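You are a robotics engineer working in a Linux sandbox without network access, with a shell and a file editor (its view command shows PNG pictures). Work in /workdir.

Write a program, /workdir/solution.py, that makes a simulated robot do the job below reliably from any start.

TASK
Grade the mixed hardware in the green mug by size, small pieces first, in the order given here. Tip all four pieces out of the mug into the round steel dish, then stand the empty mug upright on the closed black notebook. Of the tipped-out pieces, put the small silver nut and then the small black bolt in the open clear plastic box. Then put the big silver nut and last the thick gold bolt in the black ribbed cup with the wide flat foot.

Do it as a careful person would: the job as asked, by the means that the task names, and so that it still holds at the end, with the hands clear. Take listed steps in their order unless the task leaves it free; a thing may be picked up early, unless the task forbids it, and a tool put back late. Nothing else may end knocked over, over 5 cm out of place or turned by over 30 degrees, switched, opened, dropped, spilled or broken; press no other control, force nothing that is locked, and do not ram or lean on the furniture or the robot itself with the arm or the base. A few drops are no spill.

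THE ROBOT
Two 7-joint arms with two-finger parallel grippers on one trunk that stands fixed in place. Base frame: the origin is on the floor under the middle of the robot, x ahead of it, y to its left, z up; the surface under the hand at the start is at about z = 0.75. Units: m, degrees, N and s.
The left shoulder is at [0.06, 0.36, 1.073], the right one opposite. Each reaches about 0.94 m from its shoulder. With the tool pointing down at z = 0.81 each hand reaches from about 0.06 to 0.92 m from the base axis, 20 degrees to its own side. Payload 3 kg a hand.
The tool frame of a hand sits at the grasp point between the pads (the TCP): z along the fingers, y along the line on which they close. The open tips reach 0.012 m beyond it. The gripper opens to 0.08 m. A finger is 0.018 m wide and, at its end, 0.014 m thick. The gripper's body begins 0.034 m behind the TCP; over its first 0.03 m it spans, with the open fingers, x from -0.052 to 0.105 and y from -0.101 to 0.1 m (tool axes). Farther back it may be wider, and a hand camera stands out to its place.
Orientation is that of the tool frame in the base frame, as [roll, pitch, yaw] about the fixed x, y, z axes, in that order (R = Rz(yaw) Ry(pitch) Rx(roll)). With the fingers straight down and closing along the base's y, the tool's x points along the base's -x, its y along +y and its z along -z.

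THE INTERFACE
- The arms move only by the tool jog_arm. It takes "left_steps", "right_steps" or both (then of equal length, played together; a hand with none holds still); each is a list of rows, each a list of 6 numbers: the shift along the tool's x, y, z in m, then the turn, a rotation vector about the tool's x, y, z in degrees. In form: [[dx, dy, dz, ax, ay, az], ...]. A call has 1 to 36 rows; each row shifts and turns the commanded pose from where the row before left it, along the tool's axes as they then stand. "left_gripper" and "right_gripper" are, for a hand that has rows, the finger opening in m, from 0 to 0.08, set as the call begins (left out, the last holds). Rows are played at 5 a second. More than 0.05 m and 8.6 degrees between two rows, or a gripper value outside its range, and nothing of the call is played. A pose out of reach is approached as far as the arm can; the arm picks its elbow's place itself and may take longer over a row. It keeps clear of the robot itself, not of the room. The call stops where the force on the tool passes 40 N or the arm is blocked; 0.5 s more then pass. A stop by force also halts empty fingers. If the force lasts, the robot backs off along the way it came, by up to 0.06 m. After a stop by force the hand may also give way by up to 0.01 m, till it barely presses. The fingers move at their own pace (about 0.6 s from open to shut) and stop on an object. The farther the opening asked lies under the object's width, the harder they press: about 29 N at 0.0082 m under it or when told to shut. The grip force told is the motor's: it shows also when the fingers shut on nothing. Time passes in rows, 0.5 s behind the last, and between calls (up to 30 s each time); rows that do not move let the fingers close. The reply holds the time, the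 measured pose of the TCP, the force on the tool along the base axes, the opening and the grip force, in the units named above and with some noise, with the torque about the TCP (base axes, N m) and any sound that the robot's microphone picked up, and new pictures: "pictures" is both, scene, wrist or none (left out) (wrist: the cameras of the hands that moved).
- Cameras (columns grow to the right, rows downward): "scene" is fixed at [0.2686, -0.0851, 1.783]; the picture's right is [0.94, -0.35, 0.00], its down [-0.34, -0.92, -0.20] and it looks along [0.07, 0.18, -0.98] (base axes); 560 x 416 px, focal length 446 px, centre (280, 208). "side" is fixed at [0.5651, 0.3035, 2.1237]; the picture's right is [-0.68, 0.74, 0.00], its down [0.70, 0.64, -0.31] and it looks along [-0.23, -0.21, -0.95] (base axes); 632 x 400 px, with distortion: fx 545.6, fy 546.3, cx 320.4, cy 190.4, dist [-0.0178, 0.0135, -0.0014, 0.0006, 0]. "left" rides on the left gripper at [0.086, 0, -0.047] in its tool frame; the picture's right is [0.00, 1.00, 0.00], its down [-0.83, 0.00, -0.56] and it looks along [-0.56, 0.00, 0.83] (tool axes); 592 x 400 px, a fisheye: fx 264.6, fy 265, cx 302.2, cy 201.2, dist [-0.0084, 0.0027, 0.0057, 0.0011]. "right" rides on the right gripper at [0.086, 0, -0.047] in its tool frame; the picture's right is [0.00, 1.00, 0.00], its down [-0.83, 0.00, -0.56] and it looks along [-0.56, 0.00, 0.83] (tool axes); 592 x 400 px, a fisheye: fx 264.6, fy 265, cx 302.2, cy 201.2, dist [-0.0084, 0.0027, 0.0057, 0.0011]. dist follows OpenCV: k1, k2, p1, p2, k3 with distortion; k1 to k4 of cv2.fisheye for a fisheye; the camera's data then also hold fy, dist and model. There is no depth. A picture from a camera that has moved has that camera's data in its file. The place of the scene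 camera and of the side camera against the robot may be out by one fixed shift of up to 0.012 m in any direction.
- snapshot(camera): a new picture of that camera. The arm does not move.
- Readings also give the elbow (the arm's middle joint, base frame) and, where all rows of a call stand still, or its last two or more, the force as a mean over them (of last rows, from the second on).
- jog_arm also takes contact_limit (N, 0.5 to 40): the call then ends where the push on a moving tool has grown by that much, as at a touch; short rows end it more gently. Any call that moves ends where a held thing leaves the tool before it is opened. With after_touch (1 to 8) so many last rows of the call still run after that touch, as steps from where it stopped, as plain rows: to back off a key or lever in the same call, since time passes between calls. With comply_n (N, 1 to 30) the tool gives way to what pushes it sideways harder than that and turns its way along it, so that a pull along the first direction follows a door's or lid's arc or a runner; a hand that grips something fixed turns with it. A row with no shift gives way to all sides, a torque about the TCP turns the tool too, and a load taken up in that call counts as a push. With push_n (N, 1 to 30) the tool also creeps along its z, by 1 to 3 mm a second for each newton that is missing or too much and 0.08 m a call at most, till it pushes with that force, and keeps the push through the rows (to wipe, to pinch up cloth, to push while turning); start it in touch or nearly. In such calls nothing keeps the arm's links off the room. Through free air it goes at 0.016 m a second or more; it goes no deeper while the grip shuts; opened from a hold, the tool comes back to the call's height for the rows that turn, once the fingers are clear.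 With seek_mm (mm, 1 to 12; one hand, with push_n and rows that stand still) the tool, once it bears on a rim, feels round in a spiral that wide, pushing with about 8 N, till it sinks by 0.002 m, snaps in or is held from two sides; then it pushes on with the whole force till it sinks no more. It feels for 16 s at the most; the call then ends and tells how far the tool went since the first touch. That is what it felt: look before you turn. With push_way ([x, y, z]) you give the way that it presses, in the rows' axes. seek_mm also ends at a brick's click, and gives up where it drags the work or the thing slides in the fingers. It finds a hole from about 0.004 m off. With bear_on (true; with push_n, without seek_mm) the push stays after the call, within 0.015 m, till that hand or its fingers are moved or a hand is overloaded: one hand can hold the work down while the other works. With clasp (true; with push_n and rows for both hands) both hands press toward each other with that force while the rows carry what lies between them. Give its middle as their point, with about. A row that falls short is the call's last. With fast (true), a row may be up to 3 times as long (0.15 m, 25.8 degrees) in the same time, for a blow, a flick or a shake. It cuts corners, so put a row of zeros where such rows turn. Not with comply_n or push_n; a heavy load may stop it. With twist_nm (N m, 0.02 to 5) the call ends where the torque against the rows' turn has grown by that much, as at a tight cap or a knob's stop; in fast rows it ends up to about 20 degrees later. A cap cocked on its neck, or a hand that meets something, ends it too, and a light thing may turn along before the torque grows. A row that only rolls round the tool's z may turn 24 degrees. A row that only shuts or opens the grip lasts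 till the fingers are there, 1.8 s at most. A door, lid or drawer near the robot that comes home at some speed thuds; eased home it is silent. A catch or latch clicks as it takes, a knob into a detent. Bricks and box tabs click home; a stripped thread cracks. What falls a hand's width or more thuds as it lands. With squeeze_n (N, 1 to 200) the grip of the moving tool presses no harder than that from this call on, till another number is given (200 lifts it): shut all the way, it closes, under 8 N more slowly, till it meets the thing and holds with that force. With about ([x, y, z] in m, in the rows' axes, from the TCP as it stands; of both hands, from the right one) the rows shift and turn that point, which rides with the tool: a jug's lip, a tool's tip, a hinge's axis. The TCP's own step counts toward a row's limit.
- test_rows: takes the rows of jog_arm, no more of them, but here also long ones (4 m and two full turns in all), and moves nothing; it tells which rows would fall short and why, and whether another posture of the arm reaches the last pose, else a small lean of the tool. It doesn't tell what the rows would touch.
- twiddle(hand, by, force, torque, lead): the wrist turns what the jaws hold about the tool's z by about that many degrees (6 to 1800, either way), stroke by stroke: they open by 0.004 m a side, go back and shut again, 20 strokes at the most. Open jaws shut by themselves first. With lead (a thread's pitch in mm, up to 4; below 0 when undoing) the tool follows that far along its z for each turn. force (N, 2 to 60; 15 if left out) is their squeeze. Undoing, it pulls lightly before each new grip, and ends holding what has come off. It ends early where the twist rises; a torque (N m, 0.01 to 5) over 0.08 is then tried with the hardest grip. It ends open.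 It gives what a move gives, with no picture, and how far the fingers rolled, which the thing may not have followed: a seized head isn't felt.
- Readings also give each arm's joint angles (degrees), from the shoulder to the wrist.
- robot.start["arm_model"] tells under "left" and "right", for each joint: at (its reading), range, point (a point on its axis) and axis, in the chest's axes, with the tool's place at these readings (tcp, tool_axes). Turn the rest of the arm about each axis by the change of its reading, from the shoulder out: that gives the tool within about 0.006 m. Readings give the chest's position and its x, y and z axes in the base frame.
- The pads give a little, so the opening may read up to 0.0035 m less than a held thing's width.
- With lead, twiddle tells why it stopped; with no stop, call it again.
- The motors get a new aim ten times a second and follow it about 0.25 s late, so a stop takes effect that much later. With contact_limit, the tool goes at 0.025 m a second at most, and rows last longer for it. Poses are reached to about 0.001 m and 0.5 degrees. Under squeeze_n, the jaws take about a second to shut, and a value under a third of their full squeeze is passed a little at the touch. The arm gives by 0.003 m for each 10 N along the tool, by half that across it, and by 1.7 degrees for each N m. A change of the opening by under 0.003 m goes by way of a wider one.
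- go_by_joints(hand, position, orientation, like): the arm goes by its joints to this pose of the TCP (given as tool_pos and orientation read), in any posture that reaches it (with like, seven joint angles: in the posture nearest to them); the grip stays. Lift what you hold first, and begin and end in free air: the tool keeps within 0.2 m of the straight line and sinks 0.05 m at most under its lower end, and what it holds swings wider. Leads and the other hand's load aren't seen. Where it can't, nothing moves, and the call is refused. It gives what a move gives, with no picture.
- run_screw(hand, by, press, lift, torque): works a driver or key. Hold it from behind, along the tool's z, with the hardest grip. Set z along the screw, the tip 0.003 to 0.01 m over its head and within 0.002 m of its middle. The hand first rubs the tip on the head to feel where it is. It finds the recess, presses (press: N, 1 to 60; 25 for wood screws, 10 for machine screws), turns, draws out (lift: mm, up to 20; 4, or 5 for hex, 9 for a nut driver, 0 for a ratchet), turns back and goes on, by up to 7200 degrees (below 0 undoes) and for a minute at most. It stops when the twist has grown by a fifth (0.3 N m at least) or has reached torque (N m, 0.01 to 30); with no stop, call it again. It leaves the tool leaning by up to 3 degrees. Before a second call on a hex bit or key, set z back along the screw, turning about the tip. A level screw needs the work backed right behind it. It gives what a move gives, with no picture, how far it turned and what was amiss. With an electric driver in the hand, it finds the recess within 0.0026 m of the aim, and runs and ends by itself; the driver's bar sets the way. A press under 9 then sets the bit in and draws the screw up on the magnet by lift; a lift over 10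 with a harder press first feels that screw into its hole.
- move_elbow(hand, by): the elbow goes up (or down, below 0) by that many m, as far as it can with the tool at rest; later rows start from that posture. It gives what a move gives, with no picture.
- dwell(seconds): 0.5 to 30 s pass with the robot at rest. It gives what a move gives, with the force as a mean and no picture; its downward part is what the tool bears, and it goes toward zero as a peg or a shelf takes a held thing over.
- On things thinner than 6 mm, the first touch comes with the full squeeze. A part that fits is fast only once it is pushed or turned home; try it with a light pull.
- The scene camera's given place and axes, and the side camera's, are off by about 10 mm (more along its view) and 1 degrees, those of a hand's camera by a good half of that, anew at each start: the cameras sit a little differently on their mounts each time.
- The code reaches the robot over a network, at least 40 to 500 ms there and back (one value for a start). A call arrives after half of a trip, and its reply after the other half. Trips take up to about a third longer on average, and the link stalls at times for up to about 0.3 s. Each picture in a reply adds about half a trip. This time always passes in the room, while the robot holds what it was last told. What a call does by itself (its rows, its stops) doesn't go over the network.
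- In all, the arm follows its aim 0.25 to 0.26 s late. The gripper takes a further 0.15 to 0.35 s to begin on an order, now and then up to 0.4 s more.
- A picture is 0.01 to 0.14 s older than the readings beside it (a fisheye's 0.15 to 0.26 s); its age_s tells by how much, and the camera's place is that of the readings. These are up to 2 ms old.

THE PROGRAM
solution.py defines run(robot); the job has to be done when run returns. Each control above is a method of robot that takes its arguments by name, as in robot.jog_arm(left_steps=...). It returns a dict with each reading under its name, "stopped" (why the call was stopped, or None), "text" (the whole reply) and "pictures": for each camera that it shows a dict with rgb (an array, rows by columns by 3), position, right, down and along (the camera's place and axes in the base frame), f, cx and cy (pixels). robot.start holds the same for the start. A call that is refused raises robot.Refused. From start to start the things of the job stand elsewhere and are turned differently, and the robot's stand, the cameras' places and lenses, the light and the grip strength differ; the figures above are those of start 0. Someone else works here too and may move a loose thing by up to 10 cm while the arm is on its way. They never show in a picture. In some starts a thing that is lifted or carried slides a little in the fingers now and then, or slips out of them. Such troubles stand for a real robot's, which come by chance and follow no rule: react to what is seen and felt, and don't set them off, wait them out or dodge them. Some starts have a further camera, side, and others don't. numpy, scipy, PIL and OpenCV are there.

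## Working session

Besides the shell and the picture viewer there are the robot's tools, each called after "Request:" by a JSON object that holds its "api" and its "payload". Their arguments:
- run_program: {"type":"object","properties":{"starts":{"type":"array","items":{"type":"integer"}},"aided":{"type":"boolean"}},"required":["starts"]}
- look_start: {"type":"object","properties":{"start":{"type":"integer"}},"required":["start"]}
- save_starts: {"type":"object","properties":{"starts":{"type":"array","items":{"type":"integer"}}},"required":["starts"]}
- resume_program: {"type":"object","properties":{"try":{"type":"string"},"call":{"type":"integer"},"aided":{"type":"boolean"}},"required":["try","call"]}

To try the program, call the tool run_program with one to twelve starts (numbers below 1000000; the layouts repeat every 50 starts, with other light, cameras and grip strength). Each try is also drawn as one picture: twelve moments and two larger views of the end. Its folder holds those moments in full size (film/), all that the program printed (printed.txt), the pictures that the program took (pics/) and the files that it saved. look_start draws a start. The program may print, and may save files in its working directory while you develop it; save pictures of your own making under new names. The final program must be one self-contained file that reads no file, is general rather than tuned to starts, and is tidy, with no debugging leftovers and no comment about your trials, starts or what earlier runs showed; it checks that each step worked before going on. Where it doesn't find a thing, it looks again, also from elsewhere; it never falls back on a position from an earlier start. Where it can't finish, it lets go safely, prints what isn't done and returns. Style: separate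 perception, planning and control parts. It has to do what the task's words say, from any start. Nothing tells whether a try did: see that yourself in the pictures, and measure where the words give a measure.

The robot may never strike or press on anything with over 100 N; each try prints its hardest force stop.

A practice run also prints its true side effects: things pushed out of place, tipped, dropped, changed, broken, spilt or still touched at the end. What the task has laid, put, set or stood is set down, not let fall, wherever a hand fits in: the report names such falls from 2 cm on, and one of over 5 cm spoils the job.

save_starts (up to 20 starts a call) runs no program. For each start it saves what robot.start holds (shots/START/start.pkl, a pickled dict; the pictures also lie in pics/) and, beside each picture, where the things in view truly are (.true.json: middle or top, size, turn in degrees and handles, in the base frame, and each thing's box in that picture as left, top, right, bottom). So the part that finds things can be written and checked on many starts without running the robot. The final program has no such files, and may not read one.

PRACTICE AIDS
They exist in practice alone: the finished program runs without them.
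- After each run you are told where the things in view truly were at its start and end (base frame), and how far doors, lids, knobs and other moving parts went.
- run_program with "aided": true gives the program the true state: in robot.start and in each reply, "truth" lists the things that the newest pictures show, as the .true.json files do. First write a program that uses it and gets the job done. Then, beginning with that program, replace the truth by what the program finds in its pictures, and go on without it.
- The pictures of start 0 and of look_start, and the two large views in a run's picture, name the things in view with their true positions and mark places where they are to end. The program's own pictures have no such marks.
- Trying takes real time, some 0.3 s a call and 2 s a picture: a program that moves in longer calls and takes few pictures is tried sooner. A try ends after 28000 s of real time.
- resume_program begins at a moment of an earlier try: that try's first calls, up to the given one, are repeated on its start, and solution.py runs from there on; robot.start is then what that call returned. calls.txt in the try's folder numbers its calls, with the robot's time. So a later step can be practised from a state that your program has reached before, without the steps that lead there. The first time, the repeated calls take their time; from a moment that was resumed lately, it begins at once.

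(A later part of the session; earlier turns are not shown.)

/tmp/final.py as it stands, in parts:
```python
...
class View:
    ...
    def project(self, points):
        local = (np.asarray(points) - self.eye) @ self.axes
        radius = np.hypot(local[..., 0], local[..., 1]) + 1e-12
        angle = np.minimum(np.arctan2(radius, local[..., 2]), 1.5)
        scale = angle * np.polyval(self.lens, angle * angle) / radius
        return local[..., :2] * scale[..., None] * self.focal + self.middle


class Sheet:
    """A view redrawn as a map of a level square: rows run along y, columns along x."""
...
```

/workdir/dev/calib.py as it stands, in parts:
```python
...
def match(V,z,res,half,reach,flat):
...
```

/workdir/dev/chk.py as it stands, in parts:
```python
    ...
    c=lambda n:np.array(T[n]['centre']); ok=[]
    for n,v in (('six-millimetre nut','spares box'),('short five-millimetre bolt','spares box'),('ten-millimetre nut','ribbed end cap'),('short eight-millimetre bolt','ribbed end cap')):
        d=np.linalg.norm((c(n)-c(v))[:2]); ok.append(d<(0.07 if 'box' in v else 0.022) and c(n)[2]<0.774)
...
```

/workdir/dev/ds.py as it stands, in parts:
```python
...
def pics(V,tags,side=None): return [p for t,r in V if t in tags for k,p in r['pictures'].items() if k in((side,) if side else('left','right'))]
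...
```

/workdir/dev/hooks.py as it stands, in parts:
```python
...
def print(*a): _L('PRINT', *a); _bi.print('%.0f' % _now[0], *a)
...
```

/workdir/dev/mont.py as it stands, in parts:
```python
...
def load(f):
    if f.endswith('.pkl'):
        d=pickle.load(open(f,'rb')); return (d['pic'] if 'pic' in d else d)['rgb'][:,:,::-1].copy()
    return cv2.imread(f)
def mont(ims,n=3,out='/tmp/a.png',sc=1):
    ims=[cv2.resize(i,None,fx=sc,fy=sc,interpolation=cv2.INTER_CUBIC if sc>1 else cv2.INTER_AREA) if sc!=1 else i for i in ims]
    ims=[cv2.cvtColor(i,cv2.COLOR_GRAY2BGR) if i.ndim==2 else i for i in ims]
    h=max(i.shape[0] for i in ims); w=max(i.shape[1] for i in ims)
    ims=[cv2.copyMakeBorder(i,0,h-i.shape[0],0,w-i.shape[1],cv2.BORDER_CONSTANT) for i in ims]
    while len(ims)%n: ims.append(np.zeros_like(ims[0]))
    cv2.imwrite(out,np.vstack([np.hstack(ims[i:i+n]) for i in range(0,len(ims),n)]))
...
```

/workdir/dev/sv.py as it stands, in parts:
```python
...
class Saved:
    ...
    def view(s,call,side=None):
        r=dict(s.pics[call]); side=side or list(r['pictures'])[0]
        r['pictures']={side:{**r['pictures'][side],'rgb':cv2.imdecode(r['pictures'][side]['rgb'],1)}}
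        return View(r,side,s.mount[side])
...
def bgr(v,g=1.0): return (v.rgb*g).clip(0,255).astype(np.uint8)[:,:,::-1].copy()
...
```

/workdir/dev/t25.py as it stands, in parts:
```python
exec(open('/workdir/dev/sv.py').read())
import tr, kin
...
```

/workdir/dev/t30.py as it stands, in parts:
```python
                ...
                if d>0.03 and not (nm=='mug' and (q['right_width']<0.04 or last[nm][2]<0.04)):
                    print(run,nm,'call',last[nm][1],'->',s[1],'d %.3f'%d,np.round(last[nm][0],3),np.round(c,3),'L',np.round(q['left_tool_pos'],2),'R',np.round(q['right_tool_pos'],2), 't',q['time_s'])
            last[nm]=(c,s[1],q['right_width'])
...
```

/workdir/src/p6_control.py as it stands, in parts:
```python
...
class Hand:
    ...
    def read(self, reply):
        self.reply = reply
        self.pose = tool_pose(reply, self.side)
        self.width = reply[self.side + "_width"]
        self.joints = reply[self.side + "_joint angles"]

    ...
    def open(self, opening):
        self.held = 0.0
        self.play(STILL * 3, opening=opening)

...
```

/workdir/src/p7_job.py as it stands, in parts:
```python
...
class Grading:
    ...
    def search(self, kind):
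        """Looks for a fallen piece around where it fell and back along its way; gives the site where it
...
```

```bash
cd /workdir; cat src/p3_things.py; cat dev/sv.py dev/mont.py
```

```text
# ======================================================================================
# Perception: mug, dish, notebook, box and cup
# ======================================================================================

@dataclass(frozen=True)
class Outline:
    """A level rectangle with round corners (or a circle), at a height over the thing's foot."""
    z: float
    half_x: float
    half_y: float
    corner: float

    def distance(self, points):
        """Signed distance on the plan: below zero inside."""
        q = np.abs(points[..., :2]) - [self.half_x - self.corner, self.half_y - self.corner]
        return np.linalg.norm(np.maximum(q, 0), axis=-1) + np.minimum(q.max(-1), 0) - self.corner

    def points(self, count):
        ways = heading(np.arange(0.01, 360, 7.5))
        loop = np.sign(ways) * [self.half_x - self.corner, self.half_y - self.corner, 0] + self.corner * ways
        loop = np.vstack([loop, loop[:1]]) + self.z * UP
        run = np.r_[0, np.cumsum(np.linalg.norm(np.diff(loop, axis=0), axis=1))]
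        return np.stack([np.interp(np.arange(count) * run[-1] / count, run, column) for column in loop.T], 1)


def circle(z, radius):
    return Outline(z, radius, radius, radius)


@dataclass(frozen=True)
class Shape:
    """How a thing looks and what room it takes."""
    name: str
    top: Outline
    base: Outline
    tint: str
    weights: tuple      # of the cues: top edge, base edge, step of the tint at the top, tint in the base
    enough: float       # the least score that counts as seen
    walls: tuple        # outlines from the floor's edge up over the rim

    def skin(self):
        """Points on its walls and rim."""
        loops = [wall.points(150) for wall in self.walls]
        bands = [np.linspace(low, high, 2 + int(np.linalg.norm(high - low, axis=1).max() / 0.004))
                 for low, high in zip(loops, loops[1:])]
        return np.vstack(bands).reshape(-1, 3)


MUG = Shape("green mug", circle(0.095, 0.0378), circle(0.03, 0.039), "green", (0.7, 0.0, 0.0, 0.6), 0.22,
            (circle(0.006, 0.032), circle(0.095, 0.035), circle(0.095, 0.04), circle(0.088, 0.078)))
DISH = Shape("steel dish", circle(0.0425, 0.074), circle(0.0135, 0.0625), "dim", (0.8, 0.5, 0.3, 0.1), 0.24,
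             (circle(0.0135, 0.061), circle(0.042, 0.071), circle(0.042, 0.075)))
NOTEBOOK = Shape("black notebook", Outline(0.012, 0.076, 0.105, 0.004), Outline(0.012, 0.07, 0.1, 0.004),
                 "black", (0.3, 0.0, 0.4, 0.5), 0.42,
                 (Outline(0.013, 0.072, 0.1, 0.004), Outline(0.013, 0.079, 0.106, 0.004)))
BOX = Shape("clear box", Outline(0.058, 0.081, 0.045, 0.022), Outline(0.002, 0.068, 0.032, 0.014),
            "pale", (0.5, 0.3, 0.9, 0.1), 0.3,
            (Outline(0.003, 0.063, 0.028, 0.012), Outline(0.061, 0.074, 0.039, 0.017),
             Outline(0.061, 0.081, 0.045, 0.022)))
CUP = Shape("black cup", circle(0.024, 0.028), circle(0.003, 0.035), "black", (0.5, 0.5, 0.0, 0.4), 0.78,
            (circle(0.003, 0.025), circle(0.024, 0.025), circle(0.024, 0.029)))
PATCH = Shape("table", circle(0.0, 0.075), circle(0.0, 0.075), "", (), 0.0, (circle(0.0, 0.07),))


@dataclass
class Thing:
    """A shape where it has been found; its foot is the middle of its underside."""
    shape: Shape
    foot: np.ndarray
    yaw: float
    score: float

    @property
    def rim(self):
        return self.foot + max(wall.z for wall in self.shape.walls) * UP

    @property
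    def floor(self):
        return self.foot + self.shape.walls[0].z * UP

    def distance(self, points, outline):
        return outline.distance((points - self.foot) @ turn(UP, self.yaw))

    def holds(self, point, margin=0.0):
        return self.distance(point, self.shape.top) < -margin

    def cloud(self):
        return self.foot + self.shape.skin @ turn(UP, self.yaw).T


@functools.lru_cache(maxsize=32)
def tint_map(view, tint):
    """How green, black, dim or pale each pixel is beside the wood, which fills most of a picture."""
    log = np.log(blur(view.rgb.astype(np.float32), 1.0) + 6)
    seen = log[view.clear > 0][::7]
    woody = seen[seen.mean(1) > np.percentile(seen.mean(1), 55)]
    red, green, blue = np.moveaxis(log - np.median(woody, 0), 2, 0)
    if tint == "green":
        return np.clip((green - np.maximum(red, blue)) / 0.3 - 0.5, 0, 1)
    if tint == "black":
        return np.clip(-green / 0.4 - 2.0, 0, 1) * (green - red < 0.6)
    if tint == "dim":
        return np.clip(-green / 0.7, 0, 1) * (green > -1.5)
    return np.clip((blue - red + 0.05) / 0.17, 0, 1.3) * (green > -0.6) * (blue - red < 0.35)


def level_cues(views, shape, middle, span, pitch):
    """Edges and tint on the levels of the shape's two outlines, averaged over the views."""
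    cues = np.zeros((2, 2 * span + 1, 2 * span + 1, 4), np.float32)
    for view in views:
        sheet = Sheet(view, middle + shape.top.z * UP, span * pitch, pitch)
        weight = (sheet.clear / (1 + (sheet.grain / 0.0018) ** 4)).astype(np.float32)
        pixels = view.project(sheet.points)
        if shape is not MUG:
            weight *= 1 - cv2.dilate(lookup(tint_map(view, "green"), pixels), disc(0.003 / pitch))
        tint = lookup(tint_map(view, shape.tint), pixels)
        layer = np.dstack([sheet.edges(0.1, 1.2), tint, np.ones_like(tint)]) * weight[..., None]
        cues[0] += layer
        cues[1] += lookup(layer, sheet.pixel(sheet.points + (shape.base.z - shape.top.z) * UP))
    return cues / (cues[..., 3:] + 0.2)


def match_shape(views, shape, middle, reach, pitch, yaws, taken=()):
    """The place within reach of middle, on its level, where the shape's outlines and tint fit best."""
    size = int((np.hypot(shape.top.half_x, shape.top.half_y) + 0.01) / pitch)
    span = int(reach / pitch) + size
    grid = pitch * np.dstack(np.meshgrid(np.arange(-span, span + 1), np.arange(-span, span + 1), 0))
    stencil = grid[span - size:span + size + 1, span - size:span + size + 1]
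    top, base = level_cues(views, shape, middle, span, pitch)
    free = np.ones(grid.shape[:2], bool)
    for thing in taken:
        free &= thing.distance(middle + grid, thing.shape.top) > 0.02

    def mean(image, where):
        return cv2.filter2D(image, -1, where / np.abs(where).sum())

    def edge(cue, distance):
        band = np.exp(-0.5 * (distance / (0.6 * pitch)) ** 2)
        normal = 2 * np.arctan2(*np.gradient(distance))
        return -sum(cv2.filter2D(cue[..., i], -1, band * wave(normal) / band.sum())
                    for i, wave in enumerate((np.cos, np.sin)))

    best = Thing(shape, middle, 0.0, -1.0)
    for yaw in yaws:
        above, below = (outline.distance(stencil @ turn(UP, yaw)) for outline in (shape.top, shape.base))
        inner, outer = np.abs(above + 0.0035) < 0.0035, np.abs(above - 0.0035) < 0.0035
        seen = [mean(top[..., 3], band) for band in (inner, outer)]
        step = (mean(top[..., 2], inner) / (seen[0] + 0.01) - mean(top[..., 2], outer) / (seen[1] + 0.01)) * seen[1]
        cues = edge(top, above), edge(base, below), step, mean(base[..., 2], below < 0)
        score = sum(weight * cue for weight, cue in zip(shape.weights, cues)) * free
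        _, peak, _, (u, v) = cv2.minMaxLoc(score[size:-size, size:-size])
        if peak > best.score:
            best = Thing(shape, middle + grid[v + size, u + size], yaw, peak)
    return best


def best_match(views, shape, middle, reach, yaws, enough, taken=()):
    """Matches a shape first coarsely and then finely; None if it fits too poorly."""
    round_ = shape.top.corner == shape.top.half_x
    rough = match_shape(views, shape, middle, reach, 0.002, [0.0] if round_ else yaws, taken)
    if rough.score < enough:
        return None
    yaws = [0.0] if round_ else rough.yaw + np.arange(-6, 6.1, 2.0)
    fine = match_shape(views, shape, rough.foot, 0.016 if shape is DISH else 0.005, 0.0008, yaws)
    fine.score = rough.score
    return fine


def find_thing(views, shape, middle, reach, taken=()):
    """Finds a thing whose foot is level with middle and within reach of it; None if unseen."""
    return best_match(views, shape, middle, reach, np.arange(0, 180, 7.5), shape.enough, taken)


def find_again(views, thing):
    """A known thing as fresh views show it; None if it no longer stands there."""
    seen = best_match(views, thing.shape, thing.foot, 0.025, [thing.yaw], 0.4 * thing.shape.enough)
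    return seen if seen and apart(seen.foot, thing.foot) < 0.012 else None


def handle_side(views, mug):
    """The azimuth at which the handle stands out from the mug."""
    angles = np.arange(0, 360, 3.0)
    loop = np.array([(0.052, 0.081), (0.060, 0.081), (0.067, 0.075), (0.072, 0.066), (0.073, 0.055)])
    points = mug.foot + heading(angles)[:, None] * loop[:, :1] + loop[:, 1:] * UP
    body = np.vstack([at(mug.foot, z) + 0.041 * heading(angles) for z in (mug.foot[2], mug.rim[2])])
    votes = 0.0
    for view in views:
        green = (tint_map(view, "green") - 0.3) * view.clear
        fill_hull(green, view.project(body), 0)
        votes = votes + lookup(green, view.project(points)).mean(1)
    return angles[np.argmax(sum(np.roll(votes, k) for k in range(-2, 3)))]


def best_silhouette(view, poses):
    """Which of these poses of the mug covers the picture's green best, and how well."""
    green = (tint_map(view, "green") - 0.5) * view.clear
    ring = MUG.base.corner * heading(np.arange(0, 360, 10.0))
    body = np.vstack([ring - 0.002 * UP, ring - 0.083 * UP, 0.87 * ring - MUG.top.z * UP])
    fits = []
    for rim, axes in poses:
        cover = np.zeros_like(view.clear)
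        fill_hull(cover, view.project(rim + body @ axes.T), 1)
        inside = green[(cover & view.clear) > 0]
        fits.append((inside.sum(), inside.sum() / (0.5 * inside.size + 1)))
    best = int(np.argmax([total for total, _ in fits]))
    return best, fits[best][1]


def mug_in_hand(view, hold):
    """The held mug's pose in the tool frame: it may have pivoted or slid between the pads."""
    holds = [(turn(Y, pivot) @ (hold[0] - slide * hold[1][:, 2]), turn(Y, pivot) @ hold[1])
             for pivot in np.arange(-40, 41, 2.0) for slide in np.arange(-4, 9, 2) / 1000]
    place, axes = view.tool
    best, share = best_silhouette(view, [(place + axes @ rim, axes @ own) for rim, own in holds])
    return holds[best] if share > 0.6 else hold


def is_there(view, thing):
    """Whether a single low view bears out the place of a thing; the mug is seen from its side."""
    if thing.shape is not MUG:
        return match_shape([view], thing.shape, thing.foot, 0.004, 0.002, [thing.yaw]).score > 0.6 * thing.shape.enough
    shifts = 0.002 * np.array([(x, y, 0) for x in range(-6, 7) for y in range(-6, 7)])
    best, share = best_silhouette(view, [(thing.rim + shift, np.eye(3)) for shift in shifts])
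    return share > 0.6 and np.linalg.norm(shifts[best]) < 0.008


import sys,pickle,glob,os,time
sys.path.insert(0,'/workdir/dev')
from mont import mont
for f in sorted(glob.glob('/workdir/src/p[0-7]_*.py')): exec(compile(open(f).read(),f,'exec'))
np.set_printoptions(precision=1,suppress=True,linewidth=160)
KINDS=[SMALL_NUT,BLACK_BOLT,BIG_NUT,GOLD_BOLT]; BYNAME={x.name:x for x in KINDS+[MUG,DISH,NOTEBOOK,BOX,CUP,PATCH]}
class Saved:
    def __init__(s,name):
        s.name=name; s.S=pickle.load(open(f'/workdir/runs/{name}/saved.pkl','rb'))
        s.pics={e[1]:e[2] for e in s.S if e[0]=='pic'}; s.mount={e[1]:e[2] for e in s.S if e[0]=='mount'}
        s.pieces=[e for e in s.S if e[0]=='pieces']; s.things=[e for e in s.S if e[0]=='thing']
    def view(s,call,side=None):
        r=dict(s.pics[call]); side=side or list(r['pictures'])[0]
        r['pictures']={side:{**r['pictures'][side],'rgb':cv2.imdecode(r['pictures'][side]['rgb'],1)}}
        return View(r,side,s.mount[side])
    def case(s,e):
        return [s.view(*k) for k in e[2]],[BYNAME[n] for n in e[3]],Thing(BYNAME[e[4][0]],e[4][1],e[4][2],1),{BYNAME[n]:Piece(BYNAME[n],*p) for n,p in e[5].items()},{BYNAME[n]:c for n,c in e[6].items()}
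    def at(s,call): return s.case([e for e in s.pieces if e[1]<=call][-1])
def bgr(v,g=1.0): return (v.rgb*g).clip(0,255).astype(np.uint8)[:,:,::-1].copy()
def u8(a,lo,hi): return np.clip((a-lo)/(hi-lo)*255,0,255).astype(np.uint8)
def overlay(v,mid,F={},half=0.07,pitch=0.0004,truth={}):
    s=Sheet(v,mid,half,pitch); im=bgr(s,1.4)
    for k,col in zip(KINDS,((0,0,255),(255,0,255),(0,255,0),(255,255,0))):
        if k in F:
            for part in k.parts:
                q=(s.pixel(F[k].placed(part))*16).astype(np.int32); a,b=np.split(q,2)
                cv2.polylines(im,[a,b]+[np.array(x) for x in zip(a,b)][::(1 if len(a)==6 else 4)],True,col,1,cv2.LINE_AA,4)
        if truth.get(k) is not None: cv2.circle(im,tuple(int(x) for x in s.pixel(truth[k])),2,col,-1)
    return im
import sys,cv2,pickle,numpy as np
def load(f):
    if f.endswith('.pkl'):
        d=pickle.load(open(f,'rb')); return (d['pic'] if 'pic' in d else d)['rgb'][:,:,::-1].copy()
    return cv2.imread(f)
def mont(ims,n=3,out='/tmp/a.png',sc=1):
    ims=[cv2.resize(i,None,fx=sc,fy=sc,interpolation=cv2.INTER_CUBIC if sc>1 else cv2.INTER_AREA) if sc!=1 else i for i in ims]
    ims=[cv2.cvtColor(i,cv2.COLOR_GRAY2BGR) if i.ndim==2 else i for i in ims]
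    h=max(i.shape[0] for i in ims); w=max(i.shape[1] for i in ims)
    ims=[cv2.copyMakeBorder(i,0,h-i.shape[0],0,w-i.shape[1],cv2.BORDER_CONSTANT) for i in ims]
    while len(ims)%n: ims.append(np.zeros_like(ims[0]))
    cv2.imwrite(out,np.vstack([np.hstack(ims[i:i+n]) for i in range(0,len(ims),n)]))
if __name__=='__main__':
    mont([load(f) for f in sys.argv[3:]],int(sys.argv[1]),sc=float(sys.argv[2]))
```

```bash
cd /workdir; cat src/p5_plan.py
```

```text
# ======================================================================================
# Planning: reach and clearance
# ======================================================================================

by_cost = operator.itemgetter(0)


class Reach:
    """What one arm can do with ease, judged from the place of its wrist."""

    def __init__(self, shoulder):
        self.shoulder = np.asarray(shoulder, float)
        self.easy_yaw = -45.0 * np.sign(shoulder[1])

    def bearing(self, point):
        return azimuth(np.asarray(point) - self.shoulder)

    def easy_way(self, point):
        """A yaw from which the hand can turn far both ways over this point."""
        return self.bearing(at(point, 0)) + self.easy_yaw / 2

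    def allows(self, pose):
        place, axes = pose
        back = self.shoulder - (place - 0.207 * axes[:, 2])
        stretch = np.linalg.norm(back - 0.088 * unit(back - axes[:, 2] * (back @ axes[:, 2])))
        roll = wrap(azimuth(axes[:, 1]) - 90 - self.bearing(place), self.easy_yaw) - self.easy_yaw
        return 0.245 < stretch < 0.69 and abs(roll) < 135

    def leaning(self, axes, place):
        """The pose place(axes), with the tool leant as little as reach demands; None if out of reach."""
        across = heading(self.bearing(place(axes)) + 90)
        for lean in sorted(np.arange(-42, 43, 2.0), key=abs):
            leant = turn(across, lean) @ axes
            if self.allows((place(leant), leant)):
                return place(leant), leant
        return None

    def over(self, point, yaw):
        return self.leaning(downward(yaw), lambda axes: np.asarray(point))


STRAIGHT, FLARE, ROOT = 0.016, 0.75, 0.027      # over its straight tip a finger flares out to its root's thickness


def block(low, high, flare=(0.0, 0.0, 0.0, 0.0)):
    """A box in the tool frame as half spaces; its sides (-x, +x, -y, +y) may widen away from the tips."""
    slopes = np.r_[flare, 0, 0]
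    normals = np.array([-X, X, -Y, Y, -UP, UP]) + np.outer(slopes, UP)
    return normals, np.r_[-low[0], high[0], -low[1], high[1], -low[2], high[2]] + slopes * high[2]


def finger_blocks(opening):
    tip, root = opening / 2 + FINGER, opening / 2 + ROOT
    bend = TIP - STRAIGHT
    knee = bend - (ROOT - FINGER) / FLARE
    return [block((-PAD_HALF, -tip, bend), (PAD_HALF, tip, TIP)),
            block((-PAD_HALF, -tip, knee), (PAD_HALF, tip, bend), (0.1, 0.1, FLARE, FLARE)),
            block((-0.011, -root, -PALM), (0.011, root, knee))]


BODY_BLOCKS = [block((-0.021, -0.101, -0.05), (0.021, 0.101, -PALM), (0.7, 0.7, 0, 0)),
               block((-0.052, -0.104, -0.3), (0.06, 0.104, -0.05)),
               block((0.03, -0.03, -0.1), (0.108, 0.03, -PALM))]
OPEN_HAND = finger_blocks(FULL_OPEN) + BODY_BLOCKS


def lowest(blocks, pose, points, margin):
    """The height of the TCP at which these blocks, grown sideways by margin, come down on a point."""
    place, axes = pose
    offsets = points - at(place, 0)
    height = -np.inf
    for normals, limits in blocks:
        normals = normals @ axes.T
        rise = np.where(np.abs(normals[:, 2]) < 1e-6, 1e-6, normals[:, 2])
        levels = (offsets @ normals.T - limits - margin * np.hypot(normals[:, 0], normals[:, 1])) / rise
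        meets, leaves = levels[:, rise < 0].min(1), levels[:, rise > 0].max(1)
        height = max(height, meets[meets >= leaves].max(initial=-np.inf))
    return height


def cloud_of(things, near=None, radius=0.25):
    points = np.vstack([np.empty((0, 3))] + [thing.cloud() for thing in things])
    return points if near is None else points[np.linalg.norm((points - near)[:, :2], axis=1) < radius]


def plan_vantage(reach, target, eye, tips, yaw, things):
    """A pose with the camera over eye and the finger tips no lower than tips, from which target shows."""
    obstacles = cloud_of(things, eye)
    for change in sorted(np.arange(-180, 180, 20.0), key=abs):
        pose = reach.leaning(downward(yaw + change, 10), lambda axes: at(eye - axes @ CAMERA, tips + TIP))
        if pose is not None:
            place, axes = pose
            place = at(place, max(place[2], lowest(OPEN_HAND, pose, obstacles, 0.015) + 0.01))
            sight = unit((target - place) @ axes - CAMERA)
            if -0.75 < sight[0] < -0.1 and abs(sight[1]) < 0.6 and (axes @ CAMERA)[2] > 0.01:
                return place, axes
    return None


def plan_transfer(reach, start, goal, level, things):
    """Waypoints up from start, across at level or above whatever is near, and down to goal."""
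    obstacles = cloud_of(things)[::5]
    yaws = [wrap(azimuth(axes[:, 1]) - 90, reach.bearing(place) + reach.easy_yaw) for place, axes in (start, goal)]
    count = 1 + int(max(apart(start[0], goal[0]) / 0.06, abs(yaws[1] - yaws[0]) / 45))
    path = [start]
    for share in np.arange(1, count) / count:
        place = start[0] + share * (goal[0] - start[0])
        yaw = yaws[0] + share * (yaws[1] - yaws[0])
        path.append(reach.over(at(place, max(place[2], level)), yaw) or (place, downward(yaw)))
    path.append(goal)
    level = max([level] + [lowest(OPEN_HAND, pose, obstacles, 0.03) + 0.015 for pose in path])
    return [(at(place, max(place[2], level)), axes) for place, axes in path] + [goal]


# ======================================================================================
# Planning: the mug
# ======================================================================================

# The mug's frame has its origin in the middle of the rim, z up its axis and x towards the lip that
# pours. The fingers pinch the wall on its right, leaning so that the hand ends above the dish.
MUG_GRIP = np.array([0.0, -0.0368, -0.010]), downward(0, -40)
MUG_HOLD = -MUG_GRIP[1].T @ MUG_GRIP[0], MUG_GRIP[1].T
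LIP = np.array([0.039, 0.0, 0.0])


def carrying(hold, place, yaw, tilt=0.0, point=np.zeros(3)):
    """The tool pose that puts this point of the held mug at place, with the mug tipped towards yaw."""
    mug_axes = turn(UP, yaw) @ turn(Y, tilt)
    axes = mug_axes @ hold[1].T
    return place - mug_axes @ point - axes @ hold[0], axes


def first_in_reach(reach, paths):
    return next((path for path in paths if all(reach.allows(pose) for pose in path)), None)


def plan_mug_grip(reach, mug, handle):
    """Above the rim and on it, with the handle out of the camera's way and on top while pouring."""
    return first_in_reach(reach, ([carrying(MUG_HOLD, mug.rim + rise * UP, handle - behind) for rise in (0.035, 0.0)]
                                  for behind in (145, 130, 160, 115, 175, 100, 190, 85)))


def plan_glance(reach, spot, distance, level, things):
    """Holds the mug beside a spot, with the spot on its right where the camera sees past it. The mug keeps
    off the shoulder and over free table: off the things, and no nearer to the table's edge than they are."""
    front, options = min(thing.foot[0] for thing in things), []
    for off, aside in itertools.product(range(15, 151, 15), (105, 90, 75, 60)):
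        place = at(spot - distance * heading(reach.bearing(spot) + off - aside), level)
        crowding = max(0.0, front - place[0], 0.365 - apart(place, reach.shoulder),
                       *(0.06 - thing.distance(place, thing.shape.top) for thing in things))
        options.append((abs(off - 90) - 1.5 * aside + 5000 * crowding,
                        [carrying(MUG_HOLD, place, reach.bearing(spot) + off, 45, MUG_GRIP[0])]))
    return first_in_reach(reach, (path for _, path in sorted(options, key=by_cost)))


def plan_pour(reach, hold, dish):
    """Four paths: down to the dish, a slow tipping with the lip circling to spread the pieces, the
    last of the tipping, and up again."""
    for yaw in reach.bearing(dish.foot) + np.array([90, 105, 75, 120, 60, 135]):
        def lip(rise, tilt, ahead=-0.035, aside=0.0):
            return carrying(hold, dish.rim + turn(UP, yaw) @ [ahead, -aside, rise], yaw, tilt, LIP)

        swirl = [lip(0.011 + i * 4e-5, 92 + 0.3 * i, -0.031 - 0.012 * ahead, 0.026 * aside)
                 for i, (ahead, aside, _) in enumerate(heading(60.0 * np.arange(67)))]
        paths = ([lip(0.105, 45), lip(0.055, 70), swirl[0]], swirl[1:], [lip(0.022, 120), lip(0.03, 126)],
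                 [lip(0.05, 85), lip(0.11, 45)])
        if all(reach.allows(pose) for path in paths for pose in path):
            return paths
    return None


def plan_stand(reach, hold, foot):
    """Upright over the place, and just above it."""
    def poses(yaw):
        return [carrying(hold, foot + (MUG.top.z + rise) * UP, yaw) for rise in (0.04, 0.008)]
    return first_in_reach(reach, (poses(reach.bearing(foot) + off) for off in (60, 45, 75, 30, 90, 15, 105, 0, 120)))


# ======================================================================================
# Planning: the nuts and bolts
# ======================================================================================

@dataclass
class Grasp:
    """A planned pinch of a piece."""
    kind: Hardware
    pose: tuple         # with the finger tips at their final height
    opening: float
    width: float        # of the piece between the pads
    clear: float        # the height of the TCP at which the fingers are above all that is near
    load: np.ndarray    # points on the held piece, in the tool frame
    firm: bool          # enough of the piece is between the pads to carry it far
    cost: float

    @property
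    def good(self):
        return self.firm and self.cost < GOOD_GRASP


GOOD_GRASP = 8.0        # a costlier grasp is tried only after the neighbours have been cleared away
SKIM = 0.0013           # the finger tips keep this far off a floor
SQUEEZE = 18.0
DRAG = 0.036


def finger_room(own, others):
    """For points in grasp axes (x across the pads, y along the closing line, z over the tips):
    the places of the two pads when open, and how far they keep from everything."""
    beside = own[(np.abs(own[:, 0]) < PAD_HALF + 0.002) & (own[:, 2] > -0.001), 1]
    low, high = beside.min(), beside.max()
    others = others[others[:, 2] > -0.001]
    thick = np.clip(FINGER + FLARE * (others[:, 2] - STRAIGHT), FINGER, ROOT)
    best = -1.0, low, high
    for margin in (0.003, 0.002, 0.001, 0.0003):
        lane = np.abs(others[:, 0]) < PAD_HALF + margin
        ahead = others[:, 1] > (low + high) / 2
        rooms = (low - (others[:, 1] + thick)[lane & ~ahead].max(initial=-1.0),
                 (others[:, 1] - thick)[lane & ahead].min(initial=1.0) - high)
        gaps = np.clip(np.array(rooms) * 0.55, 0.0012, 0.005)
        best = max(best, (min(margin, *(rooms - gaps), *gaps), low - gaps[0], high + gaps[1]))
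    return best


def pinches(piece, own, near, floor, yaw, rise, failed):
    """The ways to pinch a piece with upright fingers at this yaw and rise over the floor. Each has a cost,
    the tips' place, the opening, the piece's width, whether it holds firmly, and the piece about the tips."""
    narrowest = piece.kind.shank or (piece.kind.height if piece.stands else piece.kind.flats)
    frame, origin = turn(UP, yaw), at(piece.middle, floor + rise)
    points, others = (own - origin) @ frame, (near - origin) @ frame
    for shift in np.arange(-0.018, 0.0181, 0.0015):
        moved = points - shift * X
        between = moved[np.abs(moved[:, 0]) < PAD_HALF]
        pinched = between[between[:, 2] > (0.003 if rise > SKIM else 0.001)]
        if len(pinched) < 8:
            continue
        width, share = np.ptp(pinched[:, 1]), np.ptp(pinched[:, 0]) / min(np.ptp(points[:, 0]), 0.017)
        tapers = np.ptp(between[between[:, 2] > 0, 1]) > width + 0.0015
        if share < 0.35 or tapers or not 0.9 * narrowest < width < narrowest + 0.009:
            continue
        room, low, high = finger_room(moved, others - shift * X)
        if room < -0.0005:
            continue
        tips = origin + frame @ [shift, (low + high) / 2, 0]
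        misses = sum(apart(tips, place) < 0.006 and abs(wrap(yaw - tried, 0, 180)) < 25 for place, tried in failed)
        cost = (1.6 * (3 - 1000 * room) + 200 * (width - narrowest) + 9 * max(0.9 - share, 0) + 120 * abs(shift)
                + 1.5 * (rise > SKIM) + 4 * misses)
        yield cost, tips, high - low, width, share > 0.6, (moved - np.median(pinched[:, 1]) * Y) @ frame.T


def plan_grasp(reach, piece, floor, neighbours, things, failed):
    """The cheapest pinch for which the whole hand has room, leaning if need be; None if there is none."""
    own = piece.cloud()
    if 0 < piece.bottom - floor < 0.0025:
        own = own - (piece.bottom - floor) * UP
    near, around = cloud_of(neighbours + things, piece.middle, 0.06), cloud_of(things, piece.middle)
    options = []
    for yaw, rise in itertools.product(np.arange(0, 180, 6.0), (SKIM, 0.004, 0.007, 0.011)):
        for cost, *pinch in sorted(pinches(piece, own, near, floor, yaw, rise, failed), key=by_cost)[:2]:
            options += [(cost + 0.25 * abs(pitch), yaw, pitch, *pinch) for pitch in range(-32, 33, 8)]
    for cost, yaw, pitch, tips, opening, width, firm, held in sorted(options, key=by_cost):
        for way in sorted((yaw, yaw + 180), key=lambda way: abs(wrap(way - reach.bearing(tips), -20) + 20)):
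            pose = reach.leaning(downward(way, pitch),
                                 lambda axes: tips - TIP * axes[:, 2] + PAD_HALF * abs(axes[2, 0]) * UP)
            if pose is None or lowest(BODY_BLOCKS, pose, around, 0.005) > pose[0][2] - 0.001:
                continue
            place, axes = pose
            clear = max(lowest(finger_blocks(opening), pose, np.vstack([own, near]), 0.003) + 0.002, place[2] + 0.006)
            return Grasp(piece.kind, pose, opening, width, clear, (tips + held - place) @ axes, firm, cost)
    return None


def covers(upper, lower):
    """Whether a piece lies on another."""
    gaps = upper.cloud()[::3, None] - lower.cloud()[None, ::3]
    above = gaps[..., 2][np.hypot(gaps[..., 0], gaps[..., 1]) < 0.0012]
    return above.size > 12 and np.median(above) > 0.003


def plan_release(reach, grasp, opening, vessel, inside, things):
    """The pose for letting go in a vessel: as low as the hand fits, apart from the pieces inside, and
    not where the piece would stay perched on a tall one."""
    obstacles, pieces = cloud_of(things, vessel.foot), cloud_of(inside)
    tall = pieces[pieces[:, 2] > vessel.floor[2] + 0.012]
    low, high = grasp.load.min(0), grasp.load.max(0)
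    outline = vessel.shape.walls[0]
    margin, span = (0.001, np.linspace(-1, 1, 15)) if vessel.shape is CUP else (0.004, np.linspace(-1, 1, 9))
    grid = np.dstack(np.meshgrid(span * (outline.half_x - 0.012), span * (outline.half_y - 0.012), 0)).reshape(-1, 3)
    best_cost, best = np.inf, None
    for spot in vessel.floor + grid[outline.distance(grid) < -0.011] @ turn(UP, vessel.yaw).T:
        to_pieces, to_tall = (np.linalg.norm((cloud - spot)[:, :2], axis=1).min(initial=1.0)
                              for cloud in (pieces, tall))
        spot_cost = (-0.5 * min(to_pieces - (high - low)[:2].mean() / 2, 0.03) - 4 * min(to_tall, 0.0045)
                     + 0.02 * apart(spot, vessel.foot))
        for yaw in reach.bearing(spot) + np.arange(-90, 76, 15.0):
            pose = reach.leaning(downward(yaw), lambda axes: at(spot - axes @ (low + high) / 2, vessel.rim[2]))
            if pose is None:
                continue
            load = pose[0] + grasp.load[::2] @ pose[1].T
            wall = -vessel.distance(load, outline).max()
            cost = spot_cost - 0.8 * min(wall, 0.022) - 2 * min(wall, 0.004) + 1e-5 * abs(yaw - reach.bearing(spot))
            if wall < 0.0012 or cost > best_cost:
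                continue
            resting = pose[0][2] + vessel.floor[2] - load[:, 2].min()
            height = max(resting, lowest(finger_blocks(opening) + BODY_BLOCKS, pose, obstacles, margin) + 0.0015,
                         lowest(finger_blocks(opening) + [block(low, high)], pose, pieces, 0.0),
                         vessel.floor[2] + TIP + SKIM + PAD_HALF * abs(pose[1][2, 0]))
            if cost + height - resting < best_cost:
                best_cost, best = cost + height - resting, (at(pose[0], height), pose[1])
    return best


def plan_drag(reach, piece, neighbours, things, towards):
    """Where to put the shut finger tips on a piece, and the shift that draws it into the open.
    The shift runs slantwise to a level axis, so that the piece slides and does not roll away."""
    own, others = piece.cloud(), cloud_of(neighbours)
    near = cloud_of(neighbours + things, piece.middle, 0.06)
    top = own[own[:, 2] > own[:, 2].max() - 0.0015].mean(0)
    inward = azimuth(towards - top)
    touches = []
    for lead, aside in itertools.product(np.arange(0.0, 0.0071, 0.001), (0.0, -0.004, 0.004, -0.008, 0.008)):
        pose = reach.over(top + turn(UP, inward) @ [lead, aside, TIP], wrap(inward, reach.bearing(top) - 10, 180))
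        if pose is not None:
            held_up = lowest(finger_blocks(0.0), pose, near, 0.001) - pose[0][2]
            touches.append((3 * max(held_up, -0.001) + 0.3 * lead + 0.2 * abs(aside), pose))

    def way_cost(way):
        end = own[::8] + DRAG * heading(way)
        crowding = np.linalg.norm((others[::8, None] - end)[..., :2], axis=-1).min(initial=0.02)
        rolling = abs(heading(way + 90) @ piece.axes[:, 2])
        return 0.1 * max(rolling - 0.75, 0) + 0.3 * np.linalg.norm((end - towards)[:, :2], axis=1).max() - crowding

    if not touches:
        return None
    return min(touches, key=by_cost)[1], DRAG * heading(min(inward + np.arange(-60, 61, 10.0), key=way_cost))
```

```bash
cd /workdir; cat > dev/t40.py <<'E'
exec(open('/workdir/dev/sv.py').read())
S=Saved('030_start256')
for c in (36,37,39,40,41,42,43,44):
    t=[t for t in S.pics[c].get('truth') or [] if t['name']=='six-millimetre nut']
    print(c,S.pics[c]['time_s'],t and np.array(t[0]['centre'])*1e3, np.array(S.pics[c]['left_tool_pos'])*1e3)
nut=np.array([.294,.531,.7525]); ims=[]
for c in [0,1,2,3,4,5,6]+list(range(36,90)):
    if c not in S.pics or 'left' not in S.pics[c]['pictures']: continue
    v=S.view(c,'left'); p=v.project(nut)
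    if 0<p[0]<592 and 0<p[1]<400 and v.clear[int(p[1]),int(p[0])]:
        s=Sheet(v,nut,0.06,0.0008); im=bgr(s,1.2); cv2.putText(im,'%d g%.1f'%(c,s.grain[75,75]*1e3),(2,12),0,0.4,(0,0,255)); ims.append(im)
mont(ims[:24],8)
E
OMP_NUM_THREADS=1 python3 dev/t40.py
```

```text
36 163.9 [334. 338. 872.] [343.5 334.1 880.6]
37 170.7 [294. 531. 752.] [354.1 352.  848.6]
39 175.5 [294. 531. 752.] [297.7 316.1 863.2]
40 178.4 [294. 531. 752.] [302.2 322.1 867.5]
41 181.8 [294. 531. 752.] [343.3 332.  842.6]
42 185.3 [294. 531. 752.] [344.8 357.9 844.6]
43 188.8 [294. 531. 752.] [305.1 371.7 851.7]Traceback (most recent call last):
  File "/workdir/dev/t40.py", line 4, in <module>
    t=[t for t in S.pics[c].get('truth') or [] if t['name']=='six-millimetre nut']
                  ~~~~~~^^^
KeyError: 44
```

View /tmp/a.png

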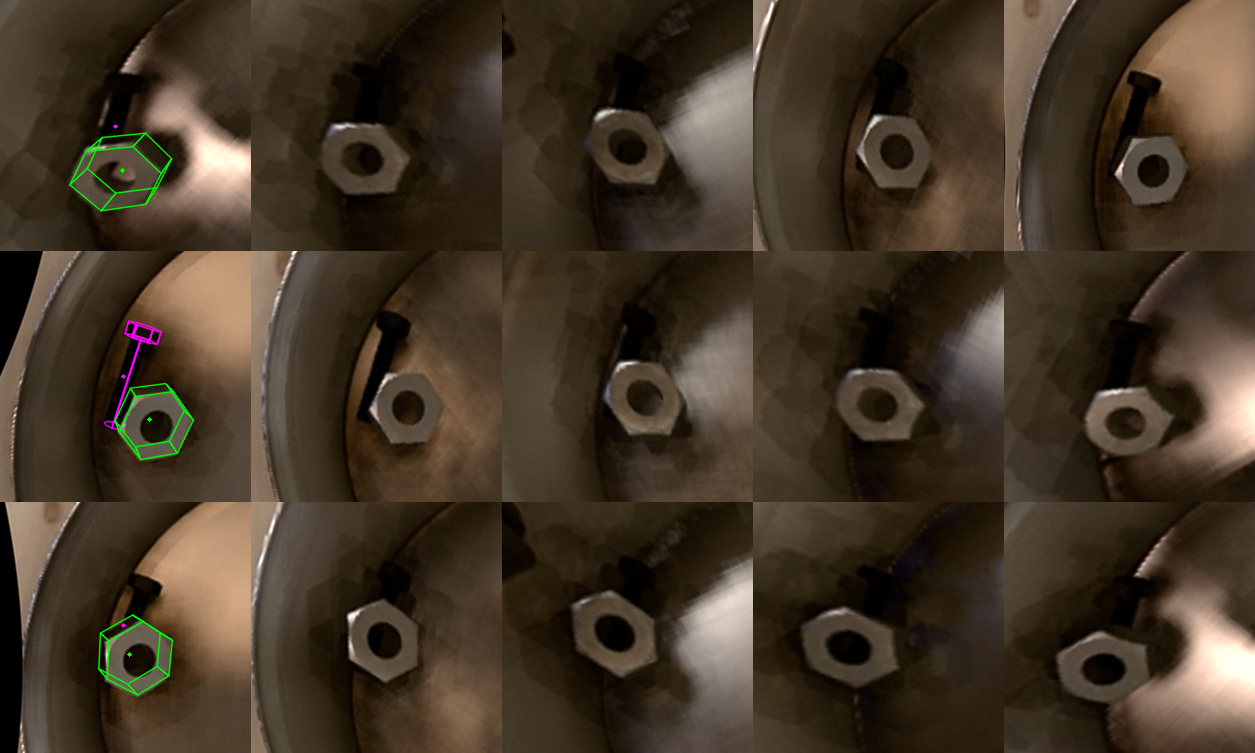

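```bash
cd /workdir; sed -i 's/for c in (36,37,39,40,41,42,43,44):/for c in ():/' dev/t40.py; OMP_NUM_THREADS=1 python3 dev/t40.py
cat > dev/t41.py <<'E'
import glob,pickle,re,numpy as np
np.set_printoptions(precision=0,suppress=True)
N={'small silver nut':'six-millimetre nut','small black bolt':'short five-millimetre bolt','big silver nut':'ten-millimetre nut','thick gold bolt':'short eight-millimetre bolt','mug':'mug'}
for f in sorted(glob.glob('/workdir/runs/*/log.txt')):
    L=open(f).read().splitlines(); hits=[l for l in L if 'PRINT' in l and 'slipped' in l]
    if not hits: continue
    S=pickle.load(open(f.replace('log.txt','saved.pkl'),'rb')); pics=[s for s in S if s[0]=='pic']
    for l in hits:
        c=int(l.split()[0]); name=[v for k,v in N.items() if 'the '+k in l][0]; side='r' if name=='mug' else 'l'
        prev=[x for x in L if re.match(r' *%d +[0-9.]+   \. %s'%(c,side),x)]
        pos=np.array(re.search(r'\[([^\]]*)\]',prev[0]).group(1).split(),float) if prev else np.zeros(3)
        aft=[(s[1],np.array(t['centre'])*1e3) for s in pics if s[1]>=c-1 for t in s[2].get('truth') or [] if t['name']==name][:2]
        print(f.split('/')[3],c,name[:12],'tcp',pos,'then',[(a,b-pos*[1,1,0]) for a,b in aft])
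E
python3 dev/t41.py
```

```text
015_start8 11 mug tcp [ 431. -161.  895.] then [(15, array([ 14.,  -1., 797.])), (16, array([ 14.,  -1., 797.]))]
016_start17 96 ten-millimet tcp [368.  22. 793.] then [(97, array([  1.,   7., 772.])), (98, array([  1.,   7., 772.]))]
016_start17 118 ten-millimet tcp [367.  21. 794.] then [(119, array([  1.,   9., 772.])), (120, array([  1.,   9., 772.]))]
016_start17 129 ten-millimet tcp [367.  23. 796.] then [(130, array([  2.,   7., 772.])), (131, array([  2.,   7., 772.]))]
016_start17 140 ten-millimet tcp [366.  24. 796.] then [(141, array([  2.,   6., 772.])), (142, array([  2.,   6., 772.]))]
020_start38 53 six-millimet tcp [378. 230. 881.] then [(52, array([ -4., -82., 755.])), (54, array([ -4., -82., 755.]))]
020_start39 57 short five-m tcp [406. 383. 881.] then [(56, array([ -45., -193.,  753.])), (58, array([ -45., -193.,  753.]))]
020_start39 143 short eight- tcp [512.  44. 846.] then [(142, array([-88., -15., 755.])), (144, array([-88., -15., 755.]))]
021_start21 40 six-millimet tcp [358. 352. 879.] then [(39, array([  46., -282.,  769.])), (41, array([  46., -282.,  769.]))]
021_start21 151 short five-m tcp [359. 353. 880.] then [(150, array([  27., -265.,  767.])), (152, array([  27., -265.,  767.]))]
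021_start21 228 ten-millimet tcp [836.  42. 846.] then [(227, array([-395.,   77.,  768.])), (229, array([-395.,   77.,  768.]))]
021_start21 339 short eight- tcp [757. 107. 845.] then [(338, array([-346.,   -6.,  769.])), (340, array([-346.,   -6.,  769.]))]
021_start36 138 short eight- tcp [781. 138. 793.] then [(139, array([ -4.,   8., 759.])), (140, array([ -4.,   8., 759.]))]
021_start38 40 six-millimet tcp [378. 230. 881.] then [(39, array([-14., -82., 755.])), (41, array([-14., -82., 755.]))]
021_start38 107 ten-millimet tcp [698. 133. 847.] then [(106, array([-129.,  -13.,  754.])), (108, array([-129.,  -13.,  754.]))]
022_start68 118 ten-millimet tcp [863.  80. 845.] then [(117, array([-586., -138.,  768.])), (119, array([-586., -138.,  768.]))]
023_start102 14 mug tcp [214.   1. 924.] then [(13, array([-42., -42., 768.])), (16, array([-42., -42., 768.]))]
023_start104 13 mug tcp [ 381. -160.  895.] then [(15, array([ 17.,   3., 797.])), (16, array([ 17.,   3., 797.]))]
024_start126 45 six-millimet tcp [454. 259. 879.] then [(44, array([-33., -22., 756.])), (46, array([-33., -22., 756.]))]
024_start126 63 short five-m tcp [439. 282. 855.] then [(62, array([ -1., -44., 757.])), (64, array([ -1., -44., 757.]))]
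024_start126 98 short eight- tcp [511.  12. 851.] then [(97, array([ 21., -26., 755.])), (99, array([ 21., -26., 755.]))]
025_start152 13 mug tcp [ 379. -160.  895.] then [(15, array([ 16.,   1., 797.])), (16, array([ 16.,   1., 797.]))]
029_start233 84 short five-m tcp [328. 216. 848.] then [(83, array([ 86.,  39., 758.])), (85, array([ 85.,  39., 757.]))]
030_start256 38 six-millimet tcp [354. 352. 849.] then [(37, array([-60., 179., 752.])), (39, array([-60., 179., 752.]))]
030_start259 14 mug tcp [ 381. -203.  898.] then [(13, array([ 14.,  -5., 797.])), (16, array([ 14.,  -5., 797.]))]
```

View /tmp/a.png

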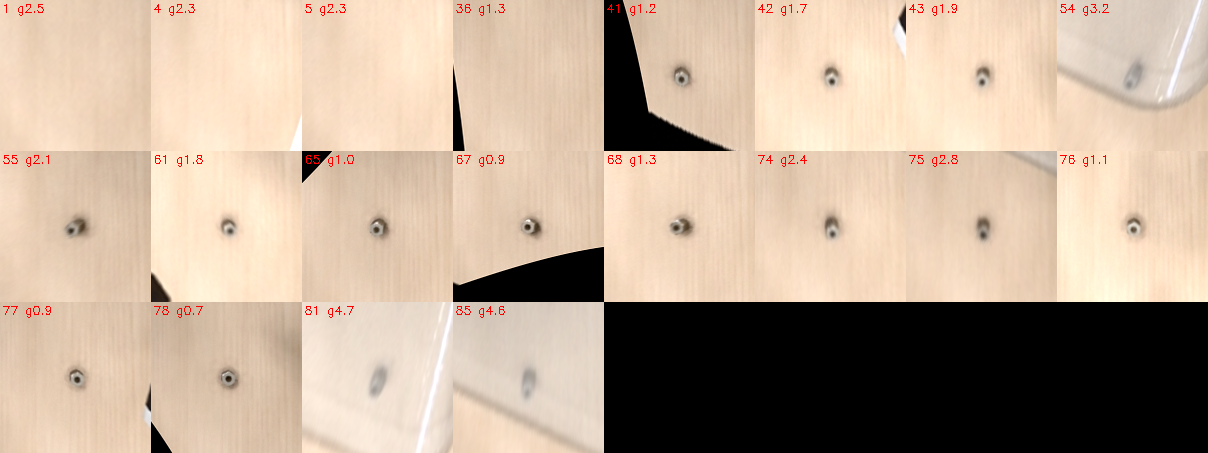

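```bash
cd /workdir; grep -h "piece table" runs/02[0-9]_*/log.txt | grep -v UNSEEN | sed -E 's/^ *[0-9]+ +[0-9.]+ piece table \| //; s/at \[[^]]*\] //' | cut -c1-80 | head -30; sed -n 1,60p dev/faults.py; cat dev/resume.py
```

```text
small silver nut 0.34 tilt 85 err [-0.5  1.2  0.7]
small black bolt 1.11 tilt 95 err [ 0.7 -0.9  1.5]
thick gold bolt 0.94 tilt 95 err [ 0.3 -1.   1.3]
big silver nut 0.22 tilt 92 err [304.4 -24.8  -8.2]
big silver nut 0.21 tilt 59 err [394.2 -25.9  -7.8]
big silver nut 0.21 tilt 56 err [ 497.7 -191.7   -8.3]
big silver nut 0.20 tilt 84 err [269.1 -11.5  -8.4]
small silver nut 0.39 tilt 92 err [-1.   0.7  0.3]
big silver nut 0.42 tilt 1 err [-1.1  1.   0.4]
big silver nut 0.22 tilt 81 err [522.8 169.6  -8.9]
thick gold bolt 0.69 tilt 94 err [0.7 0.2 0.7]

# ---- development only: injected faults, to exercise the recovery code ----
import json as _js, glob as _gl
_F = {}
def _layout(start):
    c = [t['centre'] for t in start['truth'] if t['name'] == 'steel parts dish'][0]
    best = None
    for k in range(40):
        for f in _gl.glob(f'/workdir/shots/{k}/pics/*scene.true.json'):
            d = _js.load(open(f)); d = d if isinstance(d, list) else d.get('things')
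            for t in d:
                if t['name'] == 'steel parts dish':
                    e = np.linalg.norm(np.subtract(t['centre'], c))
                    if best is None or e < best[0]: best = e, k
    return best[1]
def _take(name):
    if _F.get(name):
        v = _F[name].pop(0)
        if v is not None: _L('FAULT', name, v)
        return v
def _shifted(thing, d): return Thing(thing.shape, thing.foot + at(d, 0), thing.yaw, thing.score)
_survey = Bench.survey
def _survey2(self):
    _survey(self)
    for shape in list(self.things):
        d = _take('after survey ' + shape.name)
        if d == 'lost': del self.things[shape]
        elif d: self.things[shape] = _shifted(self.things[shape], d)
Bench.survey = _survey2
_inspect = Grading.inspect
def _inspect2(self, site, kinds, count=5):
    d = _take('before inspect ' + site.shape.name)
    if d: site = self.bench.things[site.shape] = _shifted(site, d)
    site, pieces = _inspect(self, site, kinds, count)
    d = _take('after inspect ' + site.shape.name)
    if d:
        site = self.bench.things[site.shape] = _shifted(site, d)
        for p in pieces.values(): p.middle = p.middle + at(d, 0)
    return site, pieces
Grading.inspect = _inspect2
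_locate = Bench.locate
def _locate2(self, hand, shape, **o):
    thing, view = _locate(self, hand, shape, **o)
    d = _take('after locate ' + shape.name)
    if d: thing = self.things[shape] = _shifted(thing, d)
    return thing, view
Bench.locate = _locate2
_deliver = Grading.deliver
def _deliver2(self, kind, shape):
    share = _take('drop ' + kind.name)
    if share is not None:
        hand = self.hand; goal = self.bench.things[shape].foot
        place = at(hand.pose[0] + share * (goal - hand.pose[0]), self.bench.table + 0.1)
        self.bench.travel(hand, hand.reach.over(place, hand.reach.bearing(place)))
        for g in (hand.held + 0.006, 0.0): hand.robot.jog_arm(left_steps=STILL * 3, left_gripper=g)
    return _deliver(self, kind, shape)
Grading.deliver = _deliver2
_run0 = _run
def _run(robot):
    k = _layout(robot.start); _F.update(_js.load(open('/workdir/dev/faults.json')).get(str(k), {})); _L('LAYOUT', k, _F)

def _resumed(robot):
    import json
    name, call, done = json.load(open('/workdir/dev/resume.json'))
    S = _pk.load(open(f'/workdir/runs/{name}/saved.pkl', 'rb')); _now[1] = call
    robot.start['_call'] = call
    robot.start.setdefault('arm_model', _pk.load(open('/workdir/shots/0/start.pkl', 'rb'))['arm_model'])
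    bench = Bench(robot); by = {x.name: x for x in (MUG, DISH, NOTEBOOK, BOX, CUP)}
    for e in S:
        if e[0] == 'mount': getattr(bench, e[1]).mount = e[2]; _saved.append(e)
        if e[0] == 'thing' and e[1] <= call and e[6] and (e[5] > 0.05) and (by[e[3]] is not MUG or e[6][2] > 0.3):
            bench.things[by[e[3]]] = Thing(by[e[3]], *e[6])
    bench.table = bench.things[DISH].foot[2]
    g = Grading(bench)
    for kind, _ in ORDER[:done]: g.loose.remove(kind)
    for kind, shape in ORDER[done:]: g.run(kind, shape)
    bench.park(g.hand)
_run = _resumed
```

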